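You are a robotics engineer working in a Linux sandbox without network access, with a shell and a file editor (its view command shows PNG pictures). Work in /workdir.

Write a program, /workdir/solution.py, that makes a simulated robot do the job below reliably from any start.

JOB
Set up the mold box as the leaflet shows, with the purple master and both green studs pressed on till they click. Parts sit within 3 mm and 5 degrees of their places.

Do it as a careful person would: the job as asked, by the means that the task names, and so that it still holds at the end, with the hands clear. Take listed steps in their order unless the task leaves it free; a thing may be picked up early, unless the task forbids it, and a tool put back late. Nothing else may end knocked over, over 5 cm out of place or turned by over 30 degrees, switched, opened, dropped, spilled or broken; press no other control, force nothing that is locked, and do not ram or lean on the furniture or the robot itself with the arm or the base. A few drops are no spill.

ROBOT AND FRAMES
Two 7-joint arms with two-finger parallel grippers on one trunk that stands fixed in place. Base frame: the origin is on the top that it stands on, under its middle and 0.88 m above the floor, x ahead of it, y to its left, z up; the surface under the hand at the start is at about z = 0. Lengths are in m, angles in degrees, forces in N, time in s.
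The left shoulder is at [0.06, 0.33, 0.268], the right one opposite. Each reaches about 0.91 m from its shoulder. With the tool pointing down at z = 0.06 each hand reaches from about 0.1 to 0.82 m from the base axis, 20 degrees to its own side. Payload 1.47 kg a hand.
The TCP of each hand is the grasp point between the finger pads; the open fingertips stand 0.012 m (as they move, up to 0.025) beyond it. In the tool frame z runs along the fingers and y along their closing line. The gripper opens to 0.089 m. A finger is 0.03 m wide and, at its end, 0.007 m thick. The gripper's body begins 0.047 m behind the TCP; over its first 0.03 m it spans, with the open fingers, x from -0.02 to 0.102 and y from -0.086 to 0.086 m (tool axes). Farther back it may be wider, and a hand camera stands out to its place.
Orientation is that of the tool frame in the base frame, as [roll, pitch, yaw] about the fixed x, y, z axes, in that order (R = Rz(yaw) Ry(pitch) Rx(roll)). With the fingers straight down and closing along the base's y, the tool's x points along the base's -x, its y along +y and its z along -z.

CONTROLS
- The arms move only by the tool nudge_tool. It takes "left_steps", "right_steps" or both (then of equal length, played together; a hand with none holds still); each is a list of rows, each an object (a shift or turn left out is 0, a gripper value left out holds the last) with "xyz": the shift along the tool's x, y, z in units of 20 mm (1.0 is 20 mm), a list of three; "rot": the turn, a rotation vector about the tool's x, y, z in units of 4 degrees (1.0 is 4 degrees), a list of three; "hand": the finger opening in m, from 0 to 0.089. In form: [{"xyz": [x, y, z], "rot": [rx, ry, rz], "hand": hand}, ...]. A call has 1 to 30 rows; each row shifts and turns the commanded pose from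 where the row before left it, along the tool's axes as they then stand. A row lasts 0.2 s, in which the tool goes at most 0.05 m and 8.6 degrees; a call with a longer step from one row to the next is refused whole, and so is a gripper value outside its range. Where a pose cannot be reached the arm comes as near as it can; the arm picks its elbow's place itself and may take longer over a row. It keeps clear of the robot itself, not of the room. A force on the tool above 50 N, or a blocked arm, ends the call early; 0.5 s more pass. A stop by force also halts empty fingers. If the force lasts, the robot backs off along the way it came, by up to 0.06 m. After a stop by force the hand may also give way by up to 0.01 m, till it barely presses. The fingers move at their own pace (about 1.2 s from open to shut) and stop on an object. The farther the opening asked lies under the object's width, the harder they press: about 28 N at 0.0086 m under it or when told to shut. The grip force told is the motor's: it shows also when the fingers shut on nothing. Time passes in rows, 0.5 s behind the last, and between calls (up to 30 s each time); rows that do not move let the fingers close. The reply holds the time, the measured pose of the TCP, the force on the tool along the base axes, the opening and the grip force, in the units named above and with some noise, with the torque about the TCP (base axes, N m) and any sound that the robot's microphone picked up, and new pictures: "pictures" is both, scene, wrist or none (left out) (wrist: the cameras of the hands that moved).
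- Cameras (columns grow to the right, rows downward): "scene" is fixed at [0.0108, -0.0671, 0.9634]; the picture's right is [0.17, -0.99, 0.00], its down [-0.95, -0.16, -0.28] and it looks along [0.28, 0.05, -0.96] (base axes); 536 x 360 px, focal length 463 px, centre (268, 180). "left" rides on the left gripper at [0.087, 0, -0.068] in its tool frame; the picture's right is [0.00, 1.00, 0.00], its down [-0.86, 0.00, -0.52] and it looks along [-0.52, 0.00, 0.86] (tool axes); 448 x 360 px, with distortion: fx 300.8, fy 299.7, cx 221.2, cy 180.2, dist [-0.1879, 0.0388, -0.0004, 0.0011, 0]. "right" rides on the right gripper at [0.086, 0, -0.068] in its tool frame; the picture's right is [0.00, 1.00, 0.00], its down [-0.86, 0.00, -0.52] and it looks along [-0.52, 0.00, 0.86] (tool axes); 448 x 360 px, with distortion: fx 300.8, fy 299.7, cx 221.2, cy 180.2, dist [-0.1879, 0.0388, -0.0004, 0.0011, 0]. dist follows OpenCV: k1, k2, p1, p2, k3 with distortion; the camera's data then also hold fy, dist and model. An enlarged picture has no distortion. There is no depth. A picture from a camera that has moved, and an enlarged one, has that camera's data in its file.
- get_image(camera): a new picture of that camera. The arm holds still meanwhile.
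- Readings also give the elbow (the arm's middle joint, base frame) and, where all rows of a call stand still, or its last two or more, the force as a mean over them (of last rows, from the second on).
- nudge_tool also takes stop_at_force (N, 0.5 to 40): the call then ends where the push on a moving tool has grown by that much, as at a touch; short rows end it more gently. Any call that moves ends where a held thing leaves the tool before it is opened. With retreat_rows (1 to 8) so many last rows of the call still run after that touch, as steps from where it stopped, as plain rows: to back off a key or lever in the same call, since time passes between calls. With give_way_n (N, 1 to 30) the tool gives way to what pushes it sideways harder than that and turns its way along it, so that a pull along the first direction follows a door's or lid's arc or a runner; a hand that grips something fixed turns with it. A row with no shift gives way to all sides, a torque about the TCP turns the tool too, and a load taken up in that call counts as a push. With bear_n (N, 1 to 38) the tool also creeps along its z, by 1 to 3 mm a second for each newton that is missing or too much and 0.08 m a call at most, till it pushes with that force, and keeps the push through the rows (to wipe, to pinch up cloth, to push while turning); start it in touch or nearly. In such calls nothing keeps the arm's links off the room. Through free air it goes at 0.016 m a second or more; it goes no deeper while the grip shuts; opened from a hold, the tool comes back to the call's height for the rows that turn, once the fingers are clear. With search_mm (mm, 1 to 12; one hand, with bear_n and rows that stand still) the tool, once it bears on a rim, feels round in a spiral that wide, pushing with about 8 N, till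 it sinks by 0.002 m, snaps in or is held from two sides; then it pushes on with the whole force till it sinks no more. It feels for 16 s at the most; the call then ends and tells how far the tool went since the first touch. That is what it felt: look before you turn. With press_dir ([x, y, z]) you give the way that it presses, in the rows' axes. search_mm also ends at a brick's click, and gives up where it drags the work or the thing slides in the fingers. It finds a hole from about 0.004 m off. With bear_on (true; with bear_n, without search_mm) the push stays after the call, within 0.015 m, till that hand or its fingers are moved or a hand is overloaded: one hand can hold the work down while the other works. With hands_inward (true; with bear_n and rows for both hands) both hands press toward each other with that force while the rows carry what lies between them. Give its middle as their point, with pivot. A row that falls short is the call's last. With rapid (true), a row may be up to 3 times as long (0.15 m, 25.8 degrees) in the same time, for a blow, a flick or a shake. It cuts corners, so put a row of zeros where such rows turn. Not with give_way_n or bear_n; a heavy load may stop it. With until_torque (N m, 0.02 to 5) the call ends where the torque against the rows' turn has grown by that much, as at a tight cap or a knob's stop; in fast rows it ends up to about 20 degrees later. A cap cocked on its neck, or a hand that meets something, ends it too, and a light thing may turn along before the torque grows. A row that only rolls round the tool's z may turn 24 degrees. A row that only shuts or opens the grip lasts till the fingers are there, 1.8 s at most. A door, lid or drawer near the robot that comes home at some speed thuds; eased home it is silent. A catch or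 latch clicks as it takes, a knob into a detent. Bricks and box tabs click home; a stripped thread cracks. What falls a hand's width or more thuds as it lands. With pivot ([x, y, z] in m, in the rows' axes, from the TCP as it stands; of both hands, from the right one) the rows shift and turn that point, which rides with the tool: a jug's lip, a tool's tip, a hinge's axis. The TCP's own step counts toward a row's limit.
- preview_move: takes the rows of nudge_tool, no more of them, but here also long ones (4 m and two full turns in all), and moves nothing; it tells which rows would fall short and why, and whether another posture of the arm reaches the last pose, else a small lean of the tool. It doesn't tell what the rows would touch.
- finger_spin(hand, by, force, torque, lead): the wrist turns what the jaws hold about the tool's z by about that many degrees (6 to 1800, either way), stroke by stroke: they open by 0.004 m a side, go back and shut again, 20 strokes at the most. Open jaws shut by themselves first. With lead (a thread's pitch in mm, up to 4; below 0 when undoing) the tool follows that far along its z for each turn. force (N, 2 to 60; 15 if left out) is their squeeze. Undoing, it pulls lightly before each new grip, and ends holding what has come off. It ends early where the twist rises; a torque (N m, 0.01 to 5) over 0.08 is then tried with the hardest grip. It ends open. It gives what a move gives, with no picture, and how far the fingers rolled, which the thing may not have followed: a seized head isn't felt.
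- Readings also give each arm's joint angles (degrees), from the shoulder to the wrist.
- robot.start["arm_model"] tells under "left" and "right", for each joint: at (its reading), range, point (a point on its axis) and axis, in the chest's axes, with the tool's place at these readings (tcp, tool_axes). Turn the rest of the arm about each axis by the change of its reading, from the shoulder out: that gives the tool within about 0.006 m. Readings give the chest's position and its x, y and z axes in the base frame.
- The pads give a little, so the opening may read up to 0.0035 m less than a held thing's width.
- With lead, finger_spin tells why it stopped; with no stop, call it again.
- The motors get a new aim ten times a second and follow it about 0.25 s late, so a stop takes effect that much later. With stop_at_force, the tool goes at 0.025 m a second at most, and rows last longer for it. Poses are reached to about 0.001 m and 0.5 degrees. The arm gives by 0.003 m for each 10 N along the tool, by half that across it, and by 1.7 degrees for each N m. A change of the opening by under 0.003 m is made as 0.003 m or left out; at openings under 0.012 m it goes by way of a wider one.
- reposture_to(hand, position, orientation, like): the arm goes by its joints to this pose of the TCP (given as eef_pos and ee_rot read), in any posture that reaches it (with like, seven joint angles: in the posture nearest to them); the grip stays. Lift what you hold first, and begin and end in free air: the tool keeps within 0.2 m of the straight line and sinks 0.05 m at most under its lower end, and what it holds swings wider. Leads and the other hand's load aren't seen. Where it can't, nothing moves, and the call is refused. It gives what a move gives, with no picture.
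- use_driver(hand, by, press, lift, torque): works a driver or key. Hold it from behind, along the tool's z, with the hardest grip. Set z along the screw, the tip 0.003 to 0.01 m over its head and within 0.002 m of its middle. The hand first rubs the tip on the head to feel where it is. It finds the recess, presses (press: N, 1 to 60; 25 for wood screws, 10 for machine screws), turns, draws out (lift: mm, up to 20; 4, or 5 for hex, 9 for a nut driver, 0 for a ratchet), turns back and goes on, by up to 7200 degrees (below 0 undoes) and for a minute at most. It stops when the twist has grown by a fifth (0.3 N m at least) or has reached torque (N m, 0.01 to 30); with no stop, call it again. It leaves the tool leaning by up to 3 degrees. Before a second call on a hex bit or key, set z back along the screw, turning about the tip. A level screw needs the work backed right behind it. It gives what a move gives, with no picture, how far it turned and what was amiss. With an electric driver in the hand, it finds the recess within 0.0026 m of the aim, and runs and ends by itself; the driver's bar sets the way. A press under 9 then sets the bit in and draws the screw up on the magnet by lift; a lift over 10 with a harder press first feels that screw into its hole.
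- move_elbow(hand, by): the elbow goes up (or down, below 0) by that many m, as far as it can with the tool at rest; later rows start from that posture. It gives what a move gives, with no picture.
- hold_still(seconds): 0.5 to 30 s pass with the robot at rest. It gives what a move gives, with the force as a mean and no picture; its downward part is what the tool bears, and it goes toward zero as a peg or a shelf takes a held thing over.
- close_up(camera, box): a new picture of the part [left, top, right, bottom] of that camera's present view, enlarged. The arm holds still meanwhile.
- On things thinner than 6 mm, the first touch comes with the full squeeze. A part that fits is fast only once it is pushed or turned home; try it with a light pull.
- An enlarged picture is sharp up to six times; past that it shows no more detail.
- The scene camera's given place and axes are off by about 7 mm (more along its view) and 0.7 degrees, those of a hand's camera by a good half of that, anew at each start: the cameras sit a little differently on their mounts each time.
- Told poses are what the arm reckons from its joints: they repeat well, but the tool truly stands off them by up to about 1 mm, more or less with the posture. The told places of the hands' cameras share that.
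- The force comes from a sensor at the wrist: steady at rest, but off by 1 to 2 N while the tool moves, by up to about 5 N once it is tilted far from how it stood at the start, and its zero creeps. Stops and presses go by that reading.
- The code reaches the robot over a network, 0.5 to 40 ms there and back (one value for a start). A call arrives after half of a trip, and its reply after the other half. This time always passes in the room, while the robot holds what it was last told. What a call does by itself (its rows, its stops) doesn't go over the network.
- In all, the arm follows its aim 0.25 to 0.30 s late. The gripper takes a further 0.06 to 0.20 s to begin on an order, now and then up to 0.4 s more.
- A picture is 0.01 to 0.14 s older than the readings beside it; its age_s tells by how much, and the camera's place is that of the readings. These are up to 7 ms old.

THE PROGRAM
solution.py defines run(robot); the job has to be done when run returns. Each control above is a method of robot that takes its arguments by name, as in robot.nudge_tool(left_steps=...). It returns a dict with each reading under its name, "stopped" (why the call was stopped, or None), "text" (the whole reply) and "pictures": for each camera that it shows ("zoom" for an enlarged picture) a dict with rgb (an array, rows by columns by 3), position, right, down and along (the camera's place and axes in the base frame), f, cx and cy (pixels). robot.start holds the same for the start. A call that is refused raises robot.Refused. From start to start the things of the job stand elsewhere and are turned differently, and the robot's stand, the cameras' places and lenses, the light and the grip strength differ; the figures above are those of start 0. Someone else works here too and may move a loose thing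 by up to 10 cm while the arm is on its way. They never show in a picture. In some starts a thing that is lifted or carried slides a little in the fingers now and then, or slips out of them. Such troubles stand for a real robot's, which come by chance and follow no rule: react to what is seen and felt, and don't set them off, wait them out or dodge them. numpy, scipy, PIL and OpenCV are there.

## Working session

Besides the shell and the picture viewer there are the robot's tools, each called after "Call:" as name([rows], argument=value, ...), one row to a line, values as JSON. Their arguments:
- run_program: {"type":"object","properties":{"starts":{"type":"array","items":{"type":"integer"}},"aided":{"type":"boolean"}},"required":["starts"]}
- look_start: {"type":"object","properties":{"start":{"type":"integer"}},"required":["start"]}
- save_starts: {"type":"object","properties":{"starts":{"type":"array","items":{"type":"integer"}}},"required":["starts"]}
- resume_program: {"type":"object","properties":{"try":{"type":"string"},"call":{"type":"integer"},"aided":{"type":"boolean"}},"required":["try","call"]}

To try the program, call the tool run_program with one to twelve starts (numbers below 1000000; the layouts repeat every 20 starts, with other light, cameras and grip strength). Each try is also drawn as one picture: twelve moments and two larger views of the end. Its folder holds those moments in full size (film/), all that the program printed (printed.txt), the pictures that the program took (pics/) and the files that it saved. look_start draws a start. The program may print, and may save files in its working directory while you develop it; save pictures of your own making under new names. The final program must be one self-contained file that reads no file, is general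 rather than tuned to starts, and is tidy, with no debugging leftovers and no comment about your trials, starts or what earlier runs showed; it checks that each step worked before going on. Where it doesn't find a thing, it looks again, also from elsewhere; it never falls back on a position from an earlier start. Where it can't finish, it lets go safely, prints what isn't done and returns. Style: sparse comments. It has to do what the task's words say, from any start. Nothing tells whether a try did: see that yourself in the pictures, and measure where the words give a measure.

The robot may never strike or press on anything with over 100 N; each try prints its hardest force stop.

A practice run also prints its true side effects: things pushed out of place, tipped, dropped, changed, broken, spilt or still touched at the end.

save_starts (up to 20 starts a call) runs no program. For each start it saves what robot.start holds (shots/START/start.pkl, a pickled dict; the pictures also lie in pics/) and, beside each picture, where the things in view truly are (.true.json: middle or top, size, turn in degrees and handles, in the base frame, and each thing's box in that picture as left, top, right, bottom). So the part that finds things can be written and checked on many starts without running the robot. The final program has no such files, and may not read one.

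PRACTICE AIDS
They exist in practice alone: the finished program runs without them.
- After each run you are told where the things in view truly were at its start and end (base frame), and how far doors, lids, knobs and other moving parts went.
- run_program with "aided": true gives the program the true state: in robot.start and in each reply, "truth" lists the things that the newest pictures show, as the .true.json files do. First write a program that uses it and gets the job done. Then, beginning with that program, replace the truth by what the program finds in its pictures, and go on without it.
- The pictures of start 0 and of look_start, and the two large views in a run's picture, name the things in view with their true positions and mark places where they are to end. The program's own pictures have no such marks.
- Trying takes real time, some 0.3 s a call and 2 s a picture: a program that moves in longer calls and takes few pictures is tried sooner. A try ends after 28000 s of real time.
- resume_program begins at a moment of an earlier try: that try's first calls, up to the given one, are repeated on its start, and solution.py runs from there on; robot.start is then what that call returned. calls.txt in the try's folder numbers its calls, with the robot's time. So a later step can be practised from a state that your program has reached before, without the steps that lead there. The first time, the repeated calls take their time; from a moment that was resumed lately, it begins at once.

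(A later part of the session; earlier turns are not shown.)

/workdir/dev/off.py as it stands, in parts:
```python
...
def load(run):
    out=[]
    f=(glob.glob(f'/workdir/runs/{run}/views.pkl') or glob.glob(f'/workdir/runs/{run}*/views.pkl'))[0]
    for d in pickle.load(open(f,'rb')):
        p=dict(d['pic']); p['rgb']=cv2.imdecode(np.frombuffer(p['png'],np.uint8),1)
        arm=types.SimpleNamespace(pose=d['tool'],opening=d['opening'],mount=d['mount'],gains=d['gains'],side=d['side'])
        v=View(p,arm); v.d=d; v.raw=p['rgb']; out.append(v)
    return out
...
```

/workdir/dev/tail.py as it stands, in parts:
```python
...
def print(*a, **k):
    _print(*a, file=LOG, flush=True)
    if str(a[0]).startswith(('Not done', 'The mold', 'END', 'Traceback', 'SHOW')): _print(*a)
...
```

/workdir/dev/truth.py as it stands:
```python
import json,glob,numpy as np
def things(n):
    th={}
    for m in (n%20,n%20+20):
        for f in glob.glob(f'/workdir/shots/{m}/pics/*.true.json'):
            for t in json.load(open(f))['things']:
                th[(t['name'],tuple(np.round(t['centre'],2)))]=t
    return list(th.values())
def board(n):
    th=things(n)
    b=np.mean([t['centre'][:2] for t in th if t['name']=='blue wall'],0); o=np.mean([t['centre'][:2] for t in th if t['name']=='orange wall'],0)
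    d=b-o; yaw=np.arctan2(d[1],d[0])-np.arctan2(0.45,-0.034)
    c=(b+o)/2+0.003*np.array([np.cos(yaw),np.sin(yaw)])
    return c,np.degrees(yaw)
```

```bash
cd /workdir/dev; cat tail.py x_res.py x_gap.py rj.py t19.py brief.sh vw.py
```

```text
# ======== development tail ========
import pickle, time, traceback, sys
_print = print
LOG, MOVES = open('log.txt', 'w'), open('moves.txt', 'w')
def print(*a, **k):
    _print(*a, file=LOG, flush=True)
    if str(a[0]).startswith(('Not done', 'The mold', 'END', 'Traceback', 'SHOW')): _print(*a)
np.set_printoptions(precision=4, suppress=True, linewidth=200)
DEV = dict(views=[], truth={}, calls=0, t0=time.process_time(), job=None, tag='')
TN = {'master': 'paperweight master', 'stud': 'locating stud', 'blue': 'blue wall', 'orange': 'orange wall', 'base': 'grooved base'}
def _near(kind, p):
    c = [t for t in DEV['truth'].get('now', []) if t['name'] == TN[kind]]
    if not c: return 'no truth'
    t = min(c, key=lambda t: np.linalg.norm(np.array(t['centre'])[:2] - p[:2]))
    e = (p - t['centre']) * 1000
    if kind == 'base': e[2] -= 5
    return 'err %s true %s yaw %d tilt %d' % (e.round(1), t['centre'], t['yaw'], t['tilt'])
_call = Link.call
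def call(self, name, **kw):
    DEV['calls'] += 1
    try:
        r = _call(self, name, **kw)
    except Setback as e:
        h = kw.get('hand', 'right')
        print('      #%d REFUSED' % DEV['calls'], str(e)[:200], {k: np.round(v, 3).tolist() if isinstance(v, list) and k != h + '_steps' and 'steps' not in k else v for k, v in kw.items() if 'steps' not in k}, 'from', self.readings[h + '_joint angles'], self.readings[h + '_eef_pos'])
        raise
    if 'truth' in r and r.get('pictures'): DEV['truth']['now'] = r['truth']
    ex = [l[:170] for l in r['text'].split('\n') if l and not l.startswith(('left', 'right', 'chest', 'clock', 'truth', 'picture', 'scene', 'zoom', 'head pan', 'stops so far'))]
    ex = [l for l in ex if 'changed by as much' not in l]
    if ex and name not in ('get_image', 'close_up') and 'every row' not in ex[0]: print('      #%d' % DEV['calls'], name, ex)
    h = kw.get('hand') or ('left' if 'left_steps' in kw else 'right')
    if 'left_eef_pos' in r: _print(DEV['calls'], name, h, r[h + '_eef_pos'], r[h + '_ee_rot'], r[h + '_joint angles'], r[h + '_force'], r[h + '_grip_width'], np.round(kw['like']).tolist() if 'like' in kw else (len(kw.get(h + '_steps', [])), kw.get('stop_at_force')), r['stopped'] and r['stopped'][:60], file=MOVES, flush=True)
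    if r.get('pictures'): DEV['pic'] = list(r['pictures'].values())[0]
    return r
Link.call = call
_vinit = View.__init__
def vinit(self, picture, arm):
    _vinit(self, picture, arm)
    p = dict(picture); p['png'] = cv2.imencode('.png', p.pop('rgb'))[1].tobytes()
    j = DEV['job']
    DEV['views'].append(dict(pic=p, call=DEV['calls'], side=arm.side, tool=arm.pose, opening=arm.opening, mount=arm.mount, gains=arm.gains, truth=DEV['truth'].get('now'),
        held=arm.held.kind if arm.held else None, in_hand=arm.in_hand, tag=[f.name for f in traceback.extract_stack()[-7:-2]], base=j.base, board=j.board, parts=[(q.kind, q.T, q.seat) for q in j.parts]))
View.__init__ = vinit
def _wrap(cls, name, after=None, before=None):
    f = getattr(cls, name)
    def g(self, *a, **k):
        if before: before(self, *a, **k)
        r = f(self, *a, **k)
        if after: after(self, r, *a, **k)
        return r
    g.__name__ = name
    setattr(cls, name, g)
def _pp(part): return '%s %s tilt %.0f az %.0f | %s' % (part.kind, part.p, tilt_of(part.T), azimuth(part.T[:3, 0 if part.kind in WALLS else 2]), _near(part.kind, part.p))
_fo = fit_outline
def fit_outline(*a):
    r = _fo(*a); DEV['misfit'] = r[1]; DEV['n'] = len(a[1]); return r
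_fr = fit_free
def fit_free(*a):
    r = _fr(*a); DEV['misfit'] = r[1]; return r
_fb = fit_base
def fit_base(*a):
    r = _fb(*a); DEV['bfit'] = (r[2], [len(m) for _, m in a[0]]); return r
_wrap(Bench, 'find_parts', lambda s, r: print('survey board', s.board[:2, 3], round(azimuth(s.board[:3, 0]), 1), 'base', None if s.base is None else s.base[:3, 3], [(p.kind, _near(p.kind, p.p)[4:22]) for p in s.parts]))
_wrap(Bench, 'calibrate', lambda s, r, arm: print('calibrated', arm.side, (arm.mount[:3, 3] * 1000).round(1), Rotation.from_matrix(arm.mount[:3, :3]).as_rotvec(degrees=True).round(2), '%.2f' % (DEV['bfit'][0] * 1000), DEV['bfit'][1], _near('base', s.base[:3, 3])))
_wrap(Bench, 'measure_base', lambda s, r: print('  base', r, s.base[:3, 3], round(azimuth(s.base[:3, 0]), 1), '%.2f' % (DEV['bfit'][0] * 1000), DEV['bfit'][1], _near('base', s.base[:3, 3])))
def _held(s, r):
    a = s.arm
    if a.held:
        c = [t for t in DEV['truth'].get('now', []) if t['name'] == TN[a.held.kind]]
        E = a.pose @ a.in_hand
        if c:
            t = min(c, key=lambda t: np.linalg.norm(np.array(t['centre']) - E[:3, 3]))
            print('  HELD', a.held.kind, 'true-exp(tool)', (a.pose[:3, :3].T @ (t['centre'] - E[:3, 3]) * 1000).round(1), 'tilt', t['tilt'], 'exp %.0f' % tilt_of(E), 'w', a.opening, 'gf', a.reading('gripper_force'))
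        else: print('  HELD', a.held.kind, 'not in view', a.opening)
_wrap(Bench, 'measure_base', _held)
_hs = View.hole_shade
def hs(self, part):
    r = _hs(self, part); print('    shade %.2f' % r); return r
View.hole_shade = hs
_wrap(Bench, 'inspect', lambda s, r, p: print('  inspect %.2f' % DEV['misfit'], s.arm.side, _pp(p)))
_wrap(Bench, 'refine', lambda s, r, p, *a: print('  refine %.2f n%d' % (r, DEV['n']), _pp(p)))
_wrap(Job, 'pick', lambda s, r, p, *a, **k: print('  picked #%d' % DEV['calls'], s.arm.side, 'head %.0f' % azimuth(s.arm.pose[:3, 0]), 'w', s.arm.opening, 'in_hand', s.arm.in_hand[:3, 3], 'q', np.degrees(s.arm.joints).round()))
_wrap(Job, 'let_go', None, lambda s, *a, **k: print('  let go #%d' % DEV['calls'], s.arm.pose[:3, 3], 'part', (s.arm.pose @ s.arm.in_hand)[:3, 3], 'head %.0f' % azimuth(s.arm.pose[:3, 0]), 'q', np.degrees(s.arm.joints).round()))
_wrap(Bench, 'sits', lambda s, r, p: print('  seated', r, 'drift %.1f' % (p.drift * 1000), DEV['bfit'][1], _pp(p)))
_wrap(Job, 'attempt', None, lambda s, step, *a: print('STEP #%d' % DEV['calls'], step.__name__, [k for k, _ in s.missing()[:1]], 't=%.0f cpu=%.0f' % (s.link.readings['clock'], time.process_time() - DEV['t0'])))
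def _state(s):
    DEV.setdefault('states', {})[DEV['calls']] = pickle.dumps(dict(board=s.board, base=s.base, cleats=s.cleats, clicks=s.link.clicks, arm=s.arm.side, doubts=s.doubts,
        arms=[(a.mount, a.gains, a.aim) for a in s.arms], parts=[(p.kind, p.T, next((i for i, (_, t) in enumerate(PLAN) if t is p.seat), None), p.drift) for p in s.parts]))
    pickle.dump(DEV['states'], open('states.pkl', 'wb'))
_wrap(Job, 'advance', None, _state)
_wrap(Job, 'hand_over', lambda s, r: print('  handed over #%d' % DEV['calls'], s.arm.side, s.arm.opening))
def restore(robot, name, call):
    first = pickle.load(open('/workdir/runs/%s/start.pkl' % name, 'rb'))
    robot.start = {**first, **robot.start, 'pictures': first['pictures']}
    d = pickle.loads(pickle.load(open('/workdir/runs/%s/states.pkl' % name, 'rb'))[call])
    j = Job(robot); j.board, j.base, j.cleats, j.link.clicks, j.doubts, j.base_seen = d['board'], d['base'], d['cleats'], d['clicks'], d['doubts'], True; j.surveyed = True; j.zones = room_solids(j.board)
    for a, (m, g, aim) in zip(j.arms, d['arms']):
        a.mount, a.gains, a.aim, a.calibrated = m, g, aim, True
        if a.side == d['arm']: j.arm = a
    for k, T, i, drift in d['parts']:
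        p = Part(k, T); p.seat, p.drift = None if i is None else PLAN[i][1], drift; j.parts.append(p)
    DEV['calls'] = call
    return j
def _sl(s, r, T, step=0.03, stop=None):
    if r: print('      #%d touch' % DEV['calls'], stop, 'at', ((s.pose[:3, 3] - T[:3, 3]) * 1000).round(1))
_wrap(Arm, 'slide', _sl)
_jinit = Bench.__init__
def jinit(self, robot):
    DEV['job'] = self; _jinit(self, robot)
Bench.__init__ = jinit
_run = run
def run(robot):
    try:
        if 'arm_model' in robot.start: pickle.dump({k: robot.start[k] for k in robot.start if k != 'truth'}, open('start.pkl', 'wb'))
        _run(robot)
    except Exception:
        print(traceback.format_exc()[-900:].join(['Traceback ', '']))
    print('END calls', DEV['calls'], 'views', len(DEV['views']), 'cpu %.0f' % (time.process_time() - DEV['t0']))
    pickle.dump(DEV['views'], open('views.pkl', 'wb'))

def _drop(arm):
    kind = arm.held.kind
    print('SHOW drop', kind, (arm.pose @ arm.in_hand)[:3, 3].round(3), '#%d' % DEV['calls'])
    arm.link.call('nudge_tool', **{arm.side + '_steps': [{'hand': min(0.089, arm.opening + 0.012)}, {}, {}]})
    arm.grip(0)
    part, arm.held = arm.held, None
    raise Slipped(arm, part)
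_hob = Job.hover_over_base
def hob(self, *a, **k):
    path = _hob(self, *a, **k)
    arm = self.arm
    if arm.held and DROPS and DROPS[0][0] == arm.held.kind and DROPS[0][1] <= len(self.seated(arm.held.kind)):
        _, _, dx, dy, dz, yaw = DROPS.pop(0)
        T = moved(arm.aim, (dx / 1000, dy / 1000, dz / 1000)) @ level(0, 0, 0, yaw)
        arm.slide(T, 0.01)
        _drop(arm)
    return path
Job.hover_over_base = hob
def _run(robot):
    job = restore(robot, NAME, CALL)
    try:
        if not any(job.attempt(job.advance) for _ in range(40)):
            raise GiveUp('the parts do not stay in their places')
        print('The mold box is set up.')
    except GiveUp as reason:
        print(f"Not done, as {reason}.")
    finally:
        job.withdraw()

def _run(robot):
    job = restore(robot, '036_start119', 163)
    part, = job.loose('stud'); job.inspect(part)
    for n, how in enumerate(TRIALS):
        heading = 180 if how == 'd' else azimuth(part.T[:3, 2])
        opening = 0.032 if how == 'd' else 0.02
        T = tool_at((*part.p[:2], BOARD_TOP + 0.0011 + tip_reach(0.02)), heading)
        job.reach([([at_height(T, 0.125), T], 0)], job.arms[1:]); arm = job.arm
        arm.grip(opening); job.refine(part)
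        T = tool_at((*part.p[:2], BOARD_TOP + 0.0011 + tip_reach(0.02)), heading, 0, (0 if how == 'd' else -0.01, 0, 0))
        arm.slide(moved(T, (0, 0, 0.02)), 0.01); t = arm.slide(T, 0.005, stop=5); t2 = arm.slide(moved(T, (0, 0, -0.004)), 0.001, stop=2)
        z0 = arm.pose[2, 3]; f0 = arm.reading('force'); arm.grip(0)
        s = 'SHOW %s az %.0f touch %s %s tip z %.4f f %s after %.4f w %s %s' % (how, azimuth(part.T[:3, 2]), t, t2, z0 - tip_reach(0.02), f0, arm.pose[2, 3] - z0, arm.opening, arm.reading('force'))
        try:
            arm.slide(moved(T, (0, 0, 0.012)), 0.002); s += ' lifted %s' % arm.opening
            if arm.opening > 0.005:
                arm.slide(moved(T, (0, 0, 0.09)), 0.012); arm.slide(moved(T, (0, 0.1, 0.09)), 0.02); arm.slide(moved(T, (0, 0, 0.09)), 0.02); s += ' carried %s' % arm.opening
                arm.slide(moved(T, (0, 0, 0.01)), 0.01); arm.slide(moved(T, (0, 0, -0.002)), 0.002, stop=3)
        except Setback as e: s += ' LOST'
        print(s)
        arm.grip(opening); job.lift(arm); job.inspect(part)
from off import *
import main
def job_at(run, view):
    """A Job with the knowledge that a run had at one of its pictures."""
    st=pickle.load(open(f'/workdir/runs/{run}/start.pkl','rb'))
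    j=main.Job(types.SimpleNamespace(start=st))
    d=load(run)[view].d
    states=pickle.load(open(f'/workdir/runs/{run}/states.pkl','rb'))
    s=pickle.loads(states[min(states)])
    j.board,j.base,j.cleats,j.surveyed=d['board'],d['base'],s['cleats'],True; j.zones=room_solids(j.board)
    for k,T,seat in d['parts']:
        p=Part(k,T); p.seat=seat; j.parts.append(p)
    return j,d
from rj import *
import time
def show(run,call,p=None,az=None):
    vs=load(run); j,d=job_at(run,max(i for i,v in enumerate(vs) if v.d['call']<=call))
    part=min(j.loose('stud'),key=lambda q:np.linalg.norm(q.p[:2]-(d['tool'][:2,3] if p is None else p[:2])))
    if p is not None: part.T=pose(p,turn('yz',(90,az)))
    j.make_room(part); toward=azimuth(part.T[:3,2]); t=time.time()
    def pick(part,grasps):
        print(run,part.p-j.board[:3,3],'az %.0f'%toward,'n',len(grasps),'t %.1f'%(time.time()-t))
        for m,T,w,o in sorted(grasps,key=lambda g:-g[0])[:3]:
            fit=[round(a.postures([[at_height(T,0.125),T]],j.obstacles(),a.REST)[1][0],1) for a in j.arms]
            print('   %.1f'%m,'head %.0f d %.0f tilt %.0f'%(azimuth(T[:3,0]),wrap(azimuth(T[:3,0])-toward),math.degrees(math.asin(T[2,0]))),'w %.4f o %.3f'%(w,o),'hold %.1f'%(1000*pad_hold(carry(np.linalg.inv(T)@part.T,OUTLINES['stud']),w)),np.array(fit))
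    j.pick=pick; j.put_aside=lambda:0; j.relocate(part)
if __name__=='__main__':
  for a in (('032_start112',146),('031_start104',208),('031_start105',145),('031_start106',148),('030_start44',75),('036_start119',175),('036_start116',201),
          ('031_start106',148,np.array([0.407,0.078,0.007]),57),('029_start49',120,np.array([0.396,0.142,0.007]),168),('029_start49',120,np.array([0.382,0.182,0.007]),89)): show(*a)
  for az in (0,45,90,135,180): show('036_start119',175,np.array([0.345,-0.113,0.007]),az)
#!/bin/bash
for d in /workdir/runs/$1*; do echo "== $(basename $d)"; grep -E "Setback|seated False|not sit|Not done|Traceback|handed|SHOW|stopped in|touch 8" $d/log.txt | grep -v -E "stopped in row.*force|since the first touch" | cut -c1-${2:-150}; echo "   refused $(grep -c REFUSED $d/log.txt) picks $(grep -c picked $d/log.txt) wall-touches $(grep -c 'touch 7' $d/log.txt)"; done
from off import *
run,kind=sys.argv[1:3]; vs=load(run); lo,hi=int(sys.argv[3]),int(sys.argv[4])
ids=[i for i,v in enumerate(vs) if lo<=v.d['call']<=hi][:int(sys.argv[5]) if len(sys.argv)>5 else 8]
sheet([draw(vs[i],(kind,),[(k,T) for k,T,s in vs[i].d['parts'] if k==kind]) for i in ids],4,'../v/a.png',['%d %s'%(vs[i].d['call'],vs[i].d['tag'][-2]) for i in ids],scale=0.8)
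```

```bash
cd /workdir/dev; cat off.py | head -60; python3 - <<'E'
import pickle,glob,numpy as np
seen={}
for f in sorted(glob.glob('/workdir/runs/*/start.pkl')):
    n=int(f.split('start')[1].split('/')[0].split('_')[0]) if 'start' in f else 0
    s=pickle.load(open(f,'rb'))
    if s.get('clock',0)==0: seen[n]=(s['left_eef_pos'],s['right_eef_pos'],s['left_joint angles'])
for n in sorted(seen): print(n,*seen[n])
E
```

```text
import sys, pickle, types, glob
sys.path.insert(0,'/workdir/dev')
from main import *
np.set_printoptions(precision=4, suppress=True, linewidth=200)
def load(run):
    out=[]
    f=(glob.glob(f'/workdir/runs/{run}/views.pkl') or glob.glob(f'/workdir/runs/{run}*/views.pkl'))[0]
    for d in pickle.load(open(f,'rb')):
        p=dict(d['pic']); p['rgb']=cv2.imdecode(np.frombuffer(p['png'],np.uint8),1)
        arm=types.SimpleNamespace(pose=d['tool'],opening=d['opening'],mount=d['mount'],gains=d['gains'],side=d['side'])
        v=View(p,arm); v.d=d; v.raw=p['rgb']; out.append(v)
    return out
def draw(v, kinds=('master','stud','blue','orange'), fits=()):
    im=np.clip(v.rgb,0,255).astype(np.uint8).copy()
    im[~v.free]//=2
    for k in kinds:
        cs=cv2.findContours(colour_mask(v.rgb,k).astype(np.uint8),cv2.RETR_EXTERNAL,cv2.CHAIN_APPROX_NONE)[0]
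        cv2.drawContours(im,cs,-1,(255,255,0),1)
    for k,T in fits:
        h=cv2.convexHull((v.pixels(carry(T,OUTLINES[k]))*16).astype(np.int32)); cv2.polylines(im,[h],True,(255,0,0),1,cv2.LINE_AA,4)
    return im
def sheet(ims, cols, out, labels=None, rot=True, scale=1):
    ims=[np.ascontiguousarray(i[::-1,::-1] if rot else i) for i in ims]
    H=max(i.shape[0] for i in ims); W=max(i.shape[1] for i in ims)
    S=np.zeros((H*((len(ims)+cols-1)//cols),W*cols,3),np.uint8)
    for n,i in enumerate(ims):
        if labels: cv2.putText(i,str(labels[n]),(3,14),cv2.FONT_HERSHEY_SIMPLEX,0.5,(0,255,255),1)
        S[n//cols*H:n//cols*H+i.shape[0],n%cols*W:n%cols*W+i.shape[1]]=i
    if scale!=1: S=cv2.resize(S,None,fx=scale,fy=scale,interpolation=cv2.INTER_AREA)
    cv2.imwrite(out,S[...,::-1])
3 [0.3344, 0.2035, 0.3515] [0.3659, -0.139, 0.3316] [54.6, -37.1, -20.3, 126.9, -12.1, 88.5, -141.6]
6 [0.3777, 0.1023, 0.3505] [0.3834, -0.2594, 0.322] [43.4, -17.0, -6.6, 114.1, -1.9, 82.8, -142.6]
7 [0.4548, 0.0855, 0.276] [0.3374, -0.199, 0.3427] [27.0, -2.5, 4.7, 111.8, 0.2, 70.7, -148.4]
14 [0.3294, 0.2117, 0.3573] [0.3629, -0.1464, 0.3272] [52.6, -38.2, -19.1, 126.7, -11.7, 89.9, -142.6]
18 [0.378, 0.1026, 0.3471] [0.4182, -0.1978, 0.3176] [43.5, -17.1, -6.7, 114.7, -1.9, 82.2, -142.6]
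19 [0.3565, 0.1624, 0.3582] [0.3505, -0.1746, 0.325] [61.4, -29.5, -23.5, 120.5, -11.3, 87.0, -138.7]
20 [0.4422, 0.135, 0.2747] [0.3994, -0.2335, 0.2706] [40.6, -9.4, -12.7, 119.1, -2.3, 70.2, -151.2]
22 [0.4618, -0.0237, 0.3597] [0.3695, -0.4733, 0.3544] [31.7, 12.6, 11.5, 79.9, -2.5, 87.8, -137.1]
25 [0.4177, 0.1991, 0.2678] [0.4189, -0.1955, 0.2815] [38.0, -19.2, -15.8, 129.0, -5.5, 69.7, -155.0]
26 [0.4379, 0.1491, 0.2776] [0.3383, -0.1962, 0.359] [39.9, -11.7, -13.2, 120.8, -2.8, 70.5, -152.1]
28 [0.3866, 0.0614, 0.3393] [0.3842, -0.2577, 0.3081] [36.2, -11.0, 2.8, 110.4, 0.6, 80.5, -141.2]
31 [0.374, 0.1137, 0.3218] [0.3588, -0.1571, 0.3463] [60.9, -20.7, -21.9, 120.5, -7.8, 79.0, -138.5]
33 [0.3999, 0.2334, 0.3076] [0.3732, -0.1183, 0.3163] [36.4, -25.8, -16.6, 127.5, -7.3, 77.5, -157.0]
35 [0.4629, -0.0044, 0.3489] [0.4474, -0.3549, 0.3071] [28.1, 9.6, 13.1, 85.7, -2.2, 85.0, -138.8]
36 [0.4013, 0.2308, 0.3263] [0.3803, -0.0933, 0.344] [82.9, -41.3, -46.8, 122.3, -28.8, 88.9, -135.2]
37 [0.3849, 0.2576, 0.3506] [0.3843, -0.0746, 0.3285] [82.6, -47.9, -43.8, 121.0, -31.0, 96.2, -133.9]
40 [0.4355, 0.1574, 0.2614] [0.3435, -0.188, 0.3589] [39.5, -12.4, -13.6, 124.2, -3.1, 67.9, -152.7]
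41 [0.3769, 0.2683, 0.3587] [0.3873, -0.0608, 0.3128] [58.3, -37.6, -32.0, 122.3, -18.8, 90.8, -148.3]
42 [0.4626, -0.0059, 0.2875] [0.3952, -0.5046, 0.3016] [24.6, 9.3, 16.7, 96.2, -2.8, 74.9, -138.2]
43 [0.4148, 0.2043, 0.2967] [0.4453, -0.1251, 0.2548] [38.3, -20.8, -16.0, 125.5, -5.8, 74.7, -155.2]
44 [0.3915, -0.005, 0.333] [0.4458, -0.4603, 0.281] [41.2, -1.6, 4.0, 101.4, 0.1, 80.1, -134.8]
47 [0.3837, 0.0803, 0.296] [0.4396, -0.322, 0.2579] [39.5, -13.6, -1.7, 120.0, -0.4, 73.6, -141.9]
49 [0.3813, 0.0899, 0.3191] [0.4034, -0.2273, 0.2697] [48.3, -15.5, -10.0, 117.7, -2.7, 77.5, -140.8]
50 [0.3838, 0.0791, 0.2903] [0.3965, -0.2384, 0.3115] [39.4, -13.5, -1.5, 120.8, -0.4, 72.5, -141.8]
53 [0.4044, 0.2246, 0.3018] [0.3707, -0.1259, 0.308] [37.0, -24.3, -16.5, 127.4, -6.9, 76.1, -156.4]
55 [0.4627, -0.0188, 0.356] [0.4348, -0.3603, 0.2807] [31.6, 11.7, 10.9, 81.7, -2.2, 86.8, -137.6]
100 [0.3814, 0.0903, 0.3174] [0.434, -0.2737, 0.2585] [37.4, -15.2, -0.6, 118.0, -0.2, 77.2, -143.2]
101 [0.3959, 0.2407, 0.3063] [0.4606, -0.0413, 0.3504] [73.9, -39.4, -43.3, 127.4, -26.3, 84.1, -139.1]
102 [0.39, -0.0363, 0.3173] [0.3788, -0.5341, 0.3561] [43.3, 2.7, 4.8, 99.2, -0.2, 78.2, -131.8]
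103 [0.3522, 0.1714, 0.3359] [0.431, -0.1693, 0.263] [61.7, -32.1, -24.6, 125.6, -12.8, 84.3, -138.1]
104 [0.3866, -0.0626, 0.3398] [0.3406, -0.516, 0.3011] [48.5, 6.4, 1.9, 90.9, -0.2, 82.7, -129.6]
105 [0.3637, 0.1453, 0.3099] [0.4126, -0.2099, 0.2707] [61.4, -26.9, -24.2, 126.6, -10.9, 78.4, -138.2]
106 [0.3848, 0.0725, 0.3353] [0.4124, -0.2103, 0.3128] [46.7, -12.6, -7.3, 112.5, -1.6, 80.0, -140.2]
107 [0.3813, 0.0888, 0.3508] [0.3333, -0.2055, 0.3566] [47.9, -14.9, -9.4, 112.0, -2.5, 82.8, -140.9]
108 [0.3839, 0.0772, 0.2834] [0.3806, -0.2626, 0.336] [39.6, -13.0, -1.5, 121.5, -0.3, 71.5, -141.8]
109 [0.3758, 0.1095, 0.307] [0.3538, -0.1681, 0.3584] [60.0, -19.7, -21.3, 122.3, -7.3, 76.3, -138.4]
110 [0.3858, 0.0664, 0.3137] [0.3881, -0.2519, 0.3224] [39.9, -11.8, -0.9, 115.4, -0.2, 76.3, -141.0]
111 [0.4297, 0.1705, 0.2588] [0.4051, -0.2235, 0.2905] [38.9, -14.5, -14.3, 126.4, -3.7, 67.6, -153.6]
112 [0.4627, 0.0096, 0.2573] [0.4339, -0.3297, 0.2572] [21.9, 7.9, 17.8, 103.0, -2.6, 69.5, -139.6]
113 [0.4163, 0.2022, 0.3185] [0.4383, -0.1472, 0.2639] [38.0, -20.4, -15.3, 121.6, -5.4, 78.1, -155.2]
114 [0.3882, 0.2517, 0.309] [0.4348, -0.1594, 0.2596] [35.1, -29.2, -17.0, 129.7, -8.4, 78.6, -158.3]
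115 [0.4624, 0.0243, 0.3327] [0.3748, -0.3805, 0.2938] [26.6, 5.2, 11.3, 93.7, -1.1, 81.1, -142.0]
116 [0.4052, 0.2236, 0.3311] [0.3846, -0.075, 0.3185] [77.7, -36.0, -44.2, 121.1, -24.2, 86.7, -139.0]
117 [0.414, 0.207, 0.3119] [0.3802, -0.094, 0.3206] [84.0, -35.8, -49.0, 122.1, -26.4, 83.8, -136.2]
118 [0.3809, 0.091, 0.3197] [0.4116, -0.2804, 0.3601] [48.4, -15.7, -10.2, 117.8, -2.8, 77.6, -140.8]
119 [0.373, 0.1192, 0.3187] [0.3655, -0.1398, 0.3543] [61.0, -21.7, -22.4, 121.8, -8.3, 78.6, -138.3]
124 [0.4601, -0.0505, 0.2295] [0.3717, -0.5217, 0.3346] [34.6, 15.9, 10.2, 96.8, -3.0, 67.6, -134.4]
125 [0.4521, 0.2175, 0.2984] [0.4164, -0.2022, 0.3051] [72.3, -22.0, -47.9, 119.2, -16.6, 76.5, -149.5]
126 [0.4428, 0.1344, 0.2829] [0.4119, -0.2782, 0.33] [42.4, -9.6, -14.3, 117.9, -2.4, 71.5, -150.9]
```

```bash
cd /workdir/dev; grep -n "leant" /workdir/runs/03*/log.txt | cut -c1-330; cat sim.py | head -80
```

```text
/workdir/runs/036_start124/log.txt:2:      #6 reposture_to ['the left wrist leant on something, up to 11 N', 'stopped (left hand): the force on the tool passed its limit at 50 N (the readings are from after the stop); the commanded pose is now the measured one']
/workdir/runs/036_start124/log.txt:4:      #7 reposture_to ['the left wrist leant on something, up to 75 N', 'hardest press of base, trunk or arm so far: 48 N', 'stopped (left hand): the arm was blocked; the commanded pose is now the measured one']
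/workdir/runs/036_start124/log.txt:6:      #8 reposture_to ['the left wrist leant on something, up to 6 N', 'hardest press of base, trunk or arm so far: 48 N']
/workdir/runs/036_start124/log.txt:309:      #302 nudge_tool ['the left forearm leant on something, up to 108 N', 'hardest press of base, trunk or arm so far: 95 N', 'stopped in row 1 (left hand): the arm was blocked (forearm on something outside); the commanded pose is now the measured one']
from fake import *
import traceback,time
_slide=slide
def slide2(self,T,step=0.03,stop=None):
    up={2.5:0.03,3:0.007,7:0.005}.get(stop,0.004 if step==0.0015 else 0)
    _slide(self,moved(T,(0,0,up))); return bool(up)
def grip2(self,w):
    if not w:
        j=self.job; p=min(j.parts,key=lambda p:np.linalg.norm(p.p-self.aim[:3,3]-0.02*self.aim[:3,2]))
        w=2*HALF[p.kind][1] if np.linalg.norm(p.p-self.aim[:3,3])<0.06 else 0.008
        if p.kind in WALLS and not p.upright: w=0.054
        if self.other.held: w=0.006
    self.link.readings=dict(self.link.readings); self.link.readings[self.side+'_grip_width']=w
Arm.slide,Arm.grip=slide2,grip2
class V:
    def shows_inverted(s,p): return -1
def outline(self,part): main.TRUE=part.T; v=V(); v.eye=carry(self.arm.aim,CAMERA); return v,np.zeros((20,5)),part.p
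Bench.outline=outline; main.fit_free=lambda *a:(main.TRUE,0); Arm.preview=lambda s,p:None
Bench.refine=lambda s,p,*a:0.1; Bench.note_base=lambda *a:{}; Arm.look=lambda *a:None; Bench.measure_base=lambda s:True
def press(self,part): self.lift(self.arm)
Job.press_home=press
LOG=[]
_lg=Job.let_go
def lg(self,spare):
    p=self.arm.held; _lg(self,spare); LOG.append(p.kind[0]+self.arm.side[0].upper())
Job.let_go=lg
_sd=Job.set_down
def sd(self,*a):
    p=self.arm.held; _sd(self,*a)
    if p.kind not in WALLS:
        t=tilt_of(p.T); t=0 if t<40 else 90 if t<140 else 180
        b=p.bottom; p.T=pose(p.p,turn('yz',(t,azimuth(p.T[:3,2])))); p.T=moved(p.T,(0,0,b-p.bottom))
Job.set_down=sd
def whole(j):
    LOG.clear()
    for a in j.arms: a.job=j
    j.arm=j.arms[1]
    try:
        j.base_seen=True
        for _ in range(20):
            if j.advance(): break
        j.park(j.arm); return 'ok '+' '.join(LOG)
    except (Setback,GiveUp) as e:
        tb=traceback.extract_tb(e.__traceback__); f=e.__traceback__; part=None
        while f: part=f.tb_frame.f_locals.get('part',part); f=f.tb_next
        return 'FAIL %s %s %s %s'%(' '.join(LOG),e,[t.name for t in tb[1:]],part and (part.kind,part.p.round(3),round(tilt_of(part.T)),round(azimuth(part.T[:3,2]))))
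def one(n): return n,whole(make(n))
if __name__=='__main__':
    from multiprocessing import Pool
    for r in Pool(2).imap(one,[int(a) for a in sys.argv[1:]] or range(20)): print(*r)
```

```bash
cd /workdir/runs/036_start124; awk '$1>=286 && $1<=312' moves.txt | cut -c1-250; sed -n 296,312p log.txt | cut -c1-220; cat /workdir/dev/fake.py
```

```text
286 nudge_tool right [0.2188, -0.0799, 0.0832] [179.9, -0.1, 32.1] [0.5, -34.9, 63.0, 159.8, 44.0, 47.1, -6.8] [0.2, 0.3, -0.2] 0.0 (1, None) None
287 nudge_tool right [0.2193, -0.0788, 0.0706] [179.9, -0.1, 32.1] [-1.4, -31.8, 66.0, 160.2, 44.4, 43.3, -6.7] [0.1, -0.1, 1.0] 0.0 (9, 4) stopped in row 8 (right hand): the force on the tool changed
288 nudge_tool right [0.2197, -0.079, 0.0694] [179.9, 0.0, 32.1] [-1.5, -31.4, 66.2, 160.2, 44.2, 42.9, -6.5] [-1.1, -1.0, 2.5] 0.0 (30, 20) stopped in row 10 (right hand): the force on the tool change
289 nudge_tool right [0.219, -0.0794, 0.114] [180.0, -0.1, 32.2] [3.6, -39.8, 56.6, 158.0, 41.0, 54.4, -5.9] [0.1, 0.1, 0.1] 0.0 (4, None) None
291 reposture_to right [0.327, -0.0629, 0.4319] [161.2, -6.9, 105.4] [2.3, -39.6, 27.9, 118.9, 20.3, 77.2, -77.8] [-0.2, 0.6, 0.2] 0.0 [2.0, -40.0, 28.0, 119.0, 20.0, 77.0, -78.0] None
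292 reposture_to right [0.2889, -0.3308, 0.698] [157.0, 33.8, 142.8] [1.1, -40.2, -0.3, 80.2, -0.6, 99.8, -149.4] [0.2, -0.5, -0.2] 0.0 [0.0, -40.0, 0.0, 80.0, 0.0, 100.0, -150.0] None
293 reposture_to left [0.2556, 0.1399, 0.4517] [-162.9, 7.8, -134.0] [0.4, -56.3, 21.2, 122.7, 19.0, 91.8, -115.7] [-0.1, 0.2, 0.0] 0.0299 [-4.0, -58.0, 22.0, 122.0, 21.0, 93.0, -118.0] None
294 reposture_to left [0.2147, 0.185, 0.1642] [-179.9, -0.1, -89.5] [-11.0, -77.5, 46.3, 164.8, 45.0, 88.1, -89.5] [-0.2, 0.4, 0.0] 0.0299 [-8.0, -75.0, 45.0, 165.0, 43.0, 86.0, -88.0] None
296 reposture_to left [0.2148, 0.1845, 0.1589] [-179.8, -0.1, -180.0] [9.2, -62.2, 32.8, 167.7, 30.3, 72.8, -163.9] [-0.4, 0.6, -0.2] 0.0299 [5.0, -65.0, 36.0, 167.0, 33.0, 75.0, -167.0] None
298 nudge_tool left [0.2148, 0.1846, 0.1588] [-179.8, -0.1, -180.0] [9.2, -62.2, 32.8, 167.7, 30.3, 72.8, -163.9] [-0.3, 0.5, 0.0] 0.0239 (1, None) None
300 nudge_tool left [0.2146, 0.1848, 0.1486] [-179.9, -0.2, -180.0] [9.8, -61.3, 33.8, 169.0, 31.3, 70.7, -163.8] [-0.5, 0.6, -0.5] 0.0239 (1, None) None
301 nudge_tool left [0.2147, 0.1849, 0.104] [-179.9, -0.2, -180.0] [11.5, -55.3, 39.4, 174.0, 37.2, 60.2, -164.2] [-0.2, 0.3, 0.0] 0.0239 (10, 5) None
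302 nudge_tool left [0.2181, 0.1861, 0.1051] [-179.9, 0.0, -179.5] [46.5, -46.9, -5.5, 175.7, -5.1, 51.1, -133.7] [-0.3, 0.4, -0.1] 0.0239 (8, 5) stopped in row 1 (left hand): the arm was blocked (forearm o
303 nudge_tool left [0.2176, 0.1864, 0.1155] [-179.8, 0.1, -179.5] [46.6, -49.1, -5.5, 174.8, -4.9, 54.1, -133.6] [-0.3, 0.5, -0.3] 0.0239 (1, None) None
304 reposture_to left [0.3363, 0.196, 0.3215] [-171.5, 10.7, -167.4] [32.3, -46.1, -4.5, 143.1, -4.1, 69.4, -138.4] [0.0, 0.4, 0.1] 0.0239 [31.0, -46.0, -4.0, 143.0, -3.0, 69.0, -139.0] None
305 reposture_to left [0.3616, 0.2667, 0.5295] [-164.0, 21.4, -155.3] [17.5, -42.8, -2.8, 111.2, -2.6, 85.0, -143.7] [-0.1, 0.3, 0.6] 0.0239 [16.0, -43.0, -2.0, 112.0, -2.0, 85.0, -145.0] None
306 reposture_to left [0.2892, 0.3298, 0.6989] [-157.1, 33.7, -142.9] [1.2, -39.8, -0.2, 79.7, -0.7, 100.2, -149.3] [0.1, 0.3, 0.4] 0.0239 [0.0, -40.0, 0.0, 80.0, 0.0, 100.0, -150.0] None
307 reposture_to right [0.3465, -0.1757, 0.4789] [171.2, 6.4, 168.6] [8.3, -31.9, 10.2, 106.2, 10.1, 95.2, -150.0] [-0.3, 0.2, 0.4] 0.0 [9.0, -32.0, 10.0, 106.0, 10.0, 95.0, -150.0] None
308 reposture_to right [0.2371, -0.1011, 0.2611] [-180.0, -24.2, 179.8] [18.7, -22.8, 17.8, 131.9, 20.1, 90.7, -149.3] [-0.1, 0.7, -1.0] 0.0 [16.0, -23.0, 20.0, 132.0, 21.0, 91.0, -150.0] None
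310 reposture_to right [0.2715, 0.0189, 0.2178] [-168.0, -1.3, 133.6] [29.1, -2.2, 27.1, 119.3, 5.0, 74.2, -79.4] [0.1, -0.3, -1.0] 0.0 [33.0, -2.0, 24.0, 119.0, 5.0, 74.0, -79.0] None
311 reposture_to right [0.2147, 0.1849, 0.1653] [179.9, -0.1, 90.1] [45.6, 18.6, 30.7, 106.8, -11.2, 57.5, -9.1] [0.0, 0.1, -0.2] 0.0 [47.0, 18.0, 29.0, 107.0, -11.0, 57.0, -10.0] None
      #289 nudge_tool ['hardest press of base, trunk or arm so far: 48 N']
  base True [ 0.1856 -0.1009  0.0269] -102.8 0.05 [4] no truth
STEP #290 advance ['blue'] t=428 cpu=25
      #291 reposture_to ['hardest press of base, trunk or arm so far: 48 N']
      #292 reposture_to ['hardest press of base, trunk or arm so far: 48 N']
      #293 reposture_to ['hardest press of base, trunk or arm so far: 48 N']
      #294 reposture_to ['hardest press of base, trunk or arm so far: 48 N']
  refine 0.04 n48 blue [0.2146 0.1845 0.036 ] tilt 0 az -180 | no truth
      #296 reposture_to ['hardest press of base, trunk or arm so far: 48 N']
      #298 nudge_tool ['hardest press of base, trunk or arm so far: 48 N']
  refine 0.65 n48 blue [0.2146 0.1846 0.036 ] tilt 0 az -180 | no truth
      #300 nudge_tool ['hardest press of base, trunk or arm so far: 48 N']
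      #301 nudge_tool ['hardest press of base, trunk or arm so far: 48 N']
      #302 nudge_tool ['the left forearm leant on something, up to 108 N', 'hardest press of base, trunk or arm so far: 95 N', 'stopped in row 1 (left hand): the arm was blocked (forearm on something outside); the comman
Setback: the left hand was stopped: stopped in row 1 (left hand): the arm was blocked (forearm on something outside); the commanded pose is now the measured one
      #303 nudge_tool ['hardest press of base, trunk or arm so far: 95 N']
      #304 reposture_to ['hardest press of base, trunk or arm so far: 95 N']
import sys,pickle,types
sys.path.insert(0,'/workdir/dev')
import main
from main import *
import truth
np.set_printoptions(precision=4, suppress=True, linewidth=200)
KN={'paperweight master':'master','locating stud':'stud','blue wall':'blue','orange wall':'orange'}
class Robot:
    class Refused(Exception): pass
    def __init__(s,n): s.start=dict(pickle.load(open(f'/workdir/shots/{n}/start.pkl','rb')))
def setq(arm,q):
    r=arm.link.readings=dict(arm.link.readings); T=arm.chain.forward(q[None])[2][0]
    r[arm.side+'_joint angles']=np.degrees(q).tolist(); r[arm.side+'_eef_pos']=T[:3,3].tolist()
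    r[arm.side+'_ee_rot']=Rotation.from_matrix(T[:3,:3]).as_euler('xyz',degrees=True).tolist(); arm.aim=T
def travel(self,goal,solids,T=None):
    self.route(goal,solids); setq(self,goal)
def slide(self,T,step=0.03,stop=None):
    q=self.joints[None]
    for t in np.linspace(0,1,5)[1:]:
        q,e=self.chain.solve(q,pose(self.aim[:3,3]*(1-t)+t*T[:3,3],T[:3,:3])[None],10)
    setq(self,q[0]); return False
def grip(self,w):
    self.link.readings=dict(self.link.readings); self.link.readings[self.side+'_grip_width']=w if w else 0.014
Arm.travel,Arm.slide,Arm.grip=travel,slide,grip
def make(n,parts=True):
    j=Job(Robot(n)); c,yaw=truth.board(n); j.board=level(*c,0,yaw)
    for t in truth.things(n):
        if t['name']=='grooved base': j.base=level(*t['centre'][:2],0.027,t['yaw']+90)
        if t['name'] in KN:
            k=KN[t['name']]
            if k in WALLS: T=level(*t['centre'],t['yaw'])
            else: T=pose(t['centre'],turn('yz',(t['tilt'],t['yaw']-90 if t['tilt']==90 else 180)))
            if not any(np.linalg.norm(p.p-T[:3,3])<0.01 for p in j.parts): j.parts.append(Part(k,T))
    j.cleats=[solid(at_height(p.T,0.01),(0.031,0.0095,0.01)) for p in j.parts if p.kind in WALLS]
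    for a in j.arms: setq(a,a.REST); a.calibrated=True
    return j
def why(j,arm,T,n=60):
    """best-of constraints for a pose"""
    goals=np.repeat(T[None],n,0); q,_=arm.chain.solve(arm.random.uniform(*arm.SEEDS,(n,7)),goals,30)
    mid=(arm.chain.low+arm.chain.high)/2; q=(q-mid+np.pi)%(2*np.pi)-np.pi+mid
    q,e=arm.chain.solve(q,goals,5); m=arm.chain.margin(q)
    c,r=arm.chain.spheres(q,BODY_SPHERES); o,orr=arm.other.chain.spheres(arm.REST[None],arm.other.tool_spheres()[::3])
    room=distance(j.obstacles(),c[:,4:])-r[4:]
    ac=(np.linalg.norm(c[:,:,None]-o[0],axis=-1)-r[:,None]-orr).min((1,2))
    own=(np.linalg.norm(c[:,12:,None]-c[:,None,:5],axis=-1)-r[12:,None]-r[:5]).min((1,2))
    g=arm.clearance(q,j.obstacles(),BODY_SPHERES,arm.REST)
    s=np.where(e>0,np.minimum((g-0.003)/0.01,(m-6)/8),-99); i=s.argmax()
    return '%s q %s margin %.0f ease %.3f room %.3f(sphere %d) across %.3f own %.3f'%(arm.side,np.degrees(q[i]).round(),m[i],e[i],room[i].min(),room[i].argmin()+4,ac[i],own[i])
def from_run(run,i=-1):
    d=pickle.load(open(f'/workdir/runs/{run}/views.pkl','rb'))[i]
    j=make(int(run.split('start')[1])%20); j.board,j.base=d['board'],d['base']; j.parts=[]
    for k,T,s in d['parts']:
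        p=Part(k,T); p.seat=s; j.parts.append(p)
    return j
```

```bash
cd /workdir/dev; python3 - <<'E'
import glob,re,numpy as np,ast
# how often are the arms folded, and how far do joints deviate from plan in nudges
rows=[]
for f in sorted(glob.glob('/workdir/runs/03[0-6]*/moves.txt')):
    prev={}
    for l in open(f):
        m=re.findall(r'\[[^\]]*\]',l); w=l.split()
        q=np.array(ast.literal_eval(m[2])); p=np.array(ast.literal_eval(m[0])); h=w[2]
        if h in prev and w[1]=='nudge_tool':
            dq=q-prev[h][0]; dp=np.linalg.norm(p-prev[h][1])
            rows.append((f.split('/')[3],int(w[0]),h,prev[h][0],dq,dp,p))
        prev[h]=(q,p)
for h in ('left','right'):
    r=[x for x in rows if x[2]==h]; j4=np.array([x[3][3] for x in r])
    print(h,len(r),np.percentile(j4,[50,75,90,95,99]))
    big=[x for x in r if np.abs(x[4][:3]).max()>15+250*x[5]]
    for x in big: print('  ',x[0],x[1],x[3].round(),x[4].round(),'%.3f'%x[5],x[6])
E
```

```text
left 1858 [152.05 160.2  167.6  170.53 176.8 ]
   031_start104 276 [-23. -91.  54. 165.  55. 100. -10.] [ 32.  35. -12.   9. -16. -39.  24.] 0.046 [0.2154 0.1846 0.1038]
   032_start104 399 [   5.  -46.   63.  167.   54.   53. -134.] [ 11.  25. -11.   3. -16. -25.  13.] 0.039 [0.1971 0.1165 0.032 ]
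   036_start116 170 [ 12. -70.  57. 168.  54.  77. -19.] [ 24.  31. -18.   7. -18. -34.  19.] 0.047 [0.1577 0.1268 0.0677]
   036_start124 302 [  12.  -55.   39.  174.   37.   60. -164.] [ 35.   8. -45.   2. -42.  -9.  30.] 0.004 [0.2181 0.1861 0.1051]
right 3042 [146.45 160.7  167.1  171.1  176.3 ]
   031_start104 191 [ 13. -70.  57. 168.  54.  76.  -9.] [ 23.  31. -16.   6. -17. -33.  18.] 0.047 [ 0.1514 -0.1219  0.0671]
   032_start113 156 [ -2. -84.  63. 166.  62.  90. -88.] [ 30.  41. -20.   7. -24. -43.  24.] 0.038 [ 0.1738 -0.1314  0.0764]
   036_start124 212 [ 13. -68.  57. 168.  54.  76.  -9.] [ 23.  30. -17.   7. -17. -33.  18.] 0.048 [ 0.1532 -0.1216  0.0667]
```

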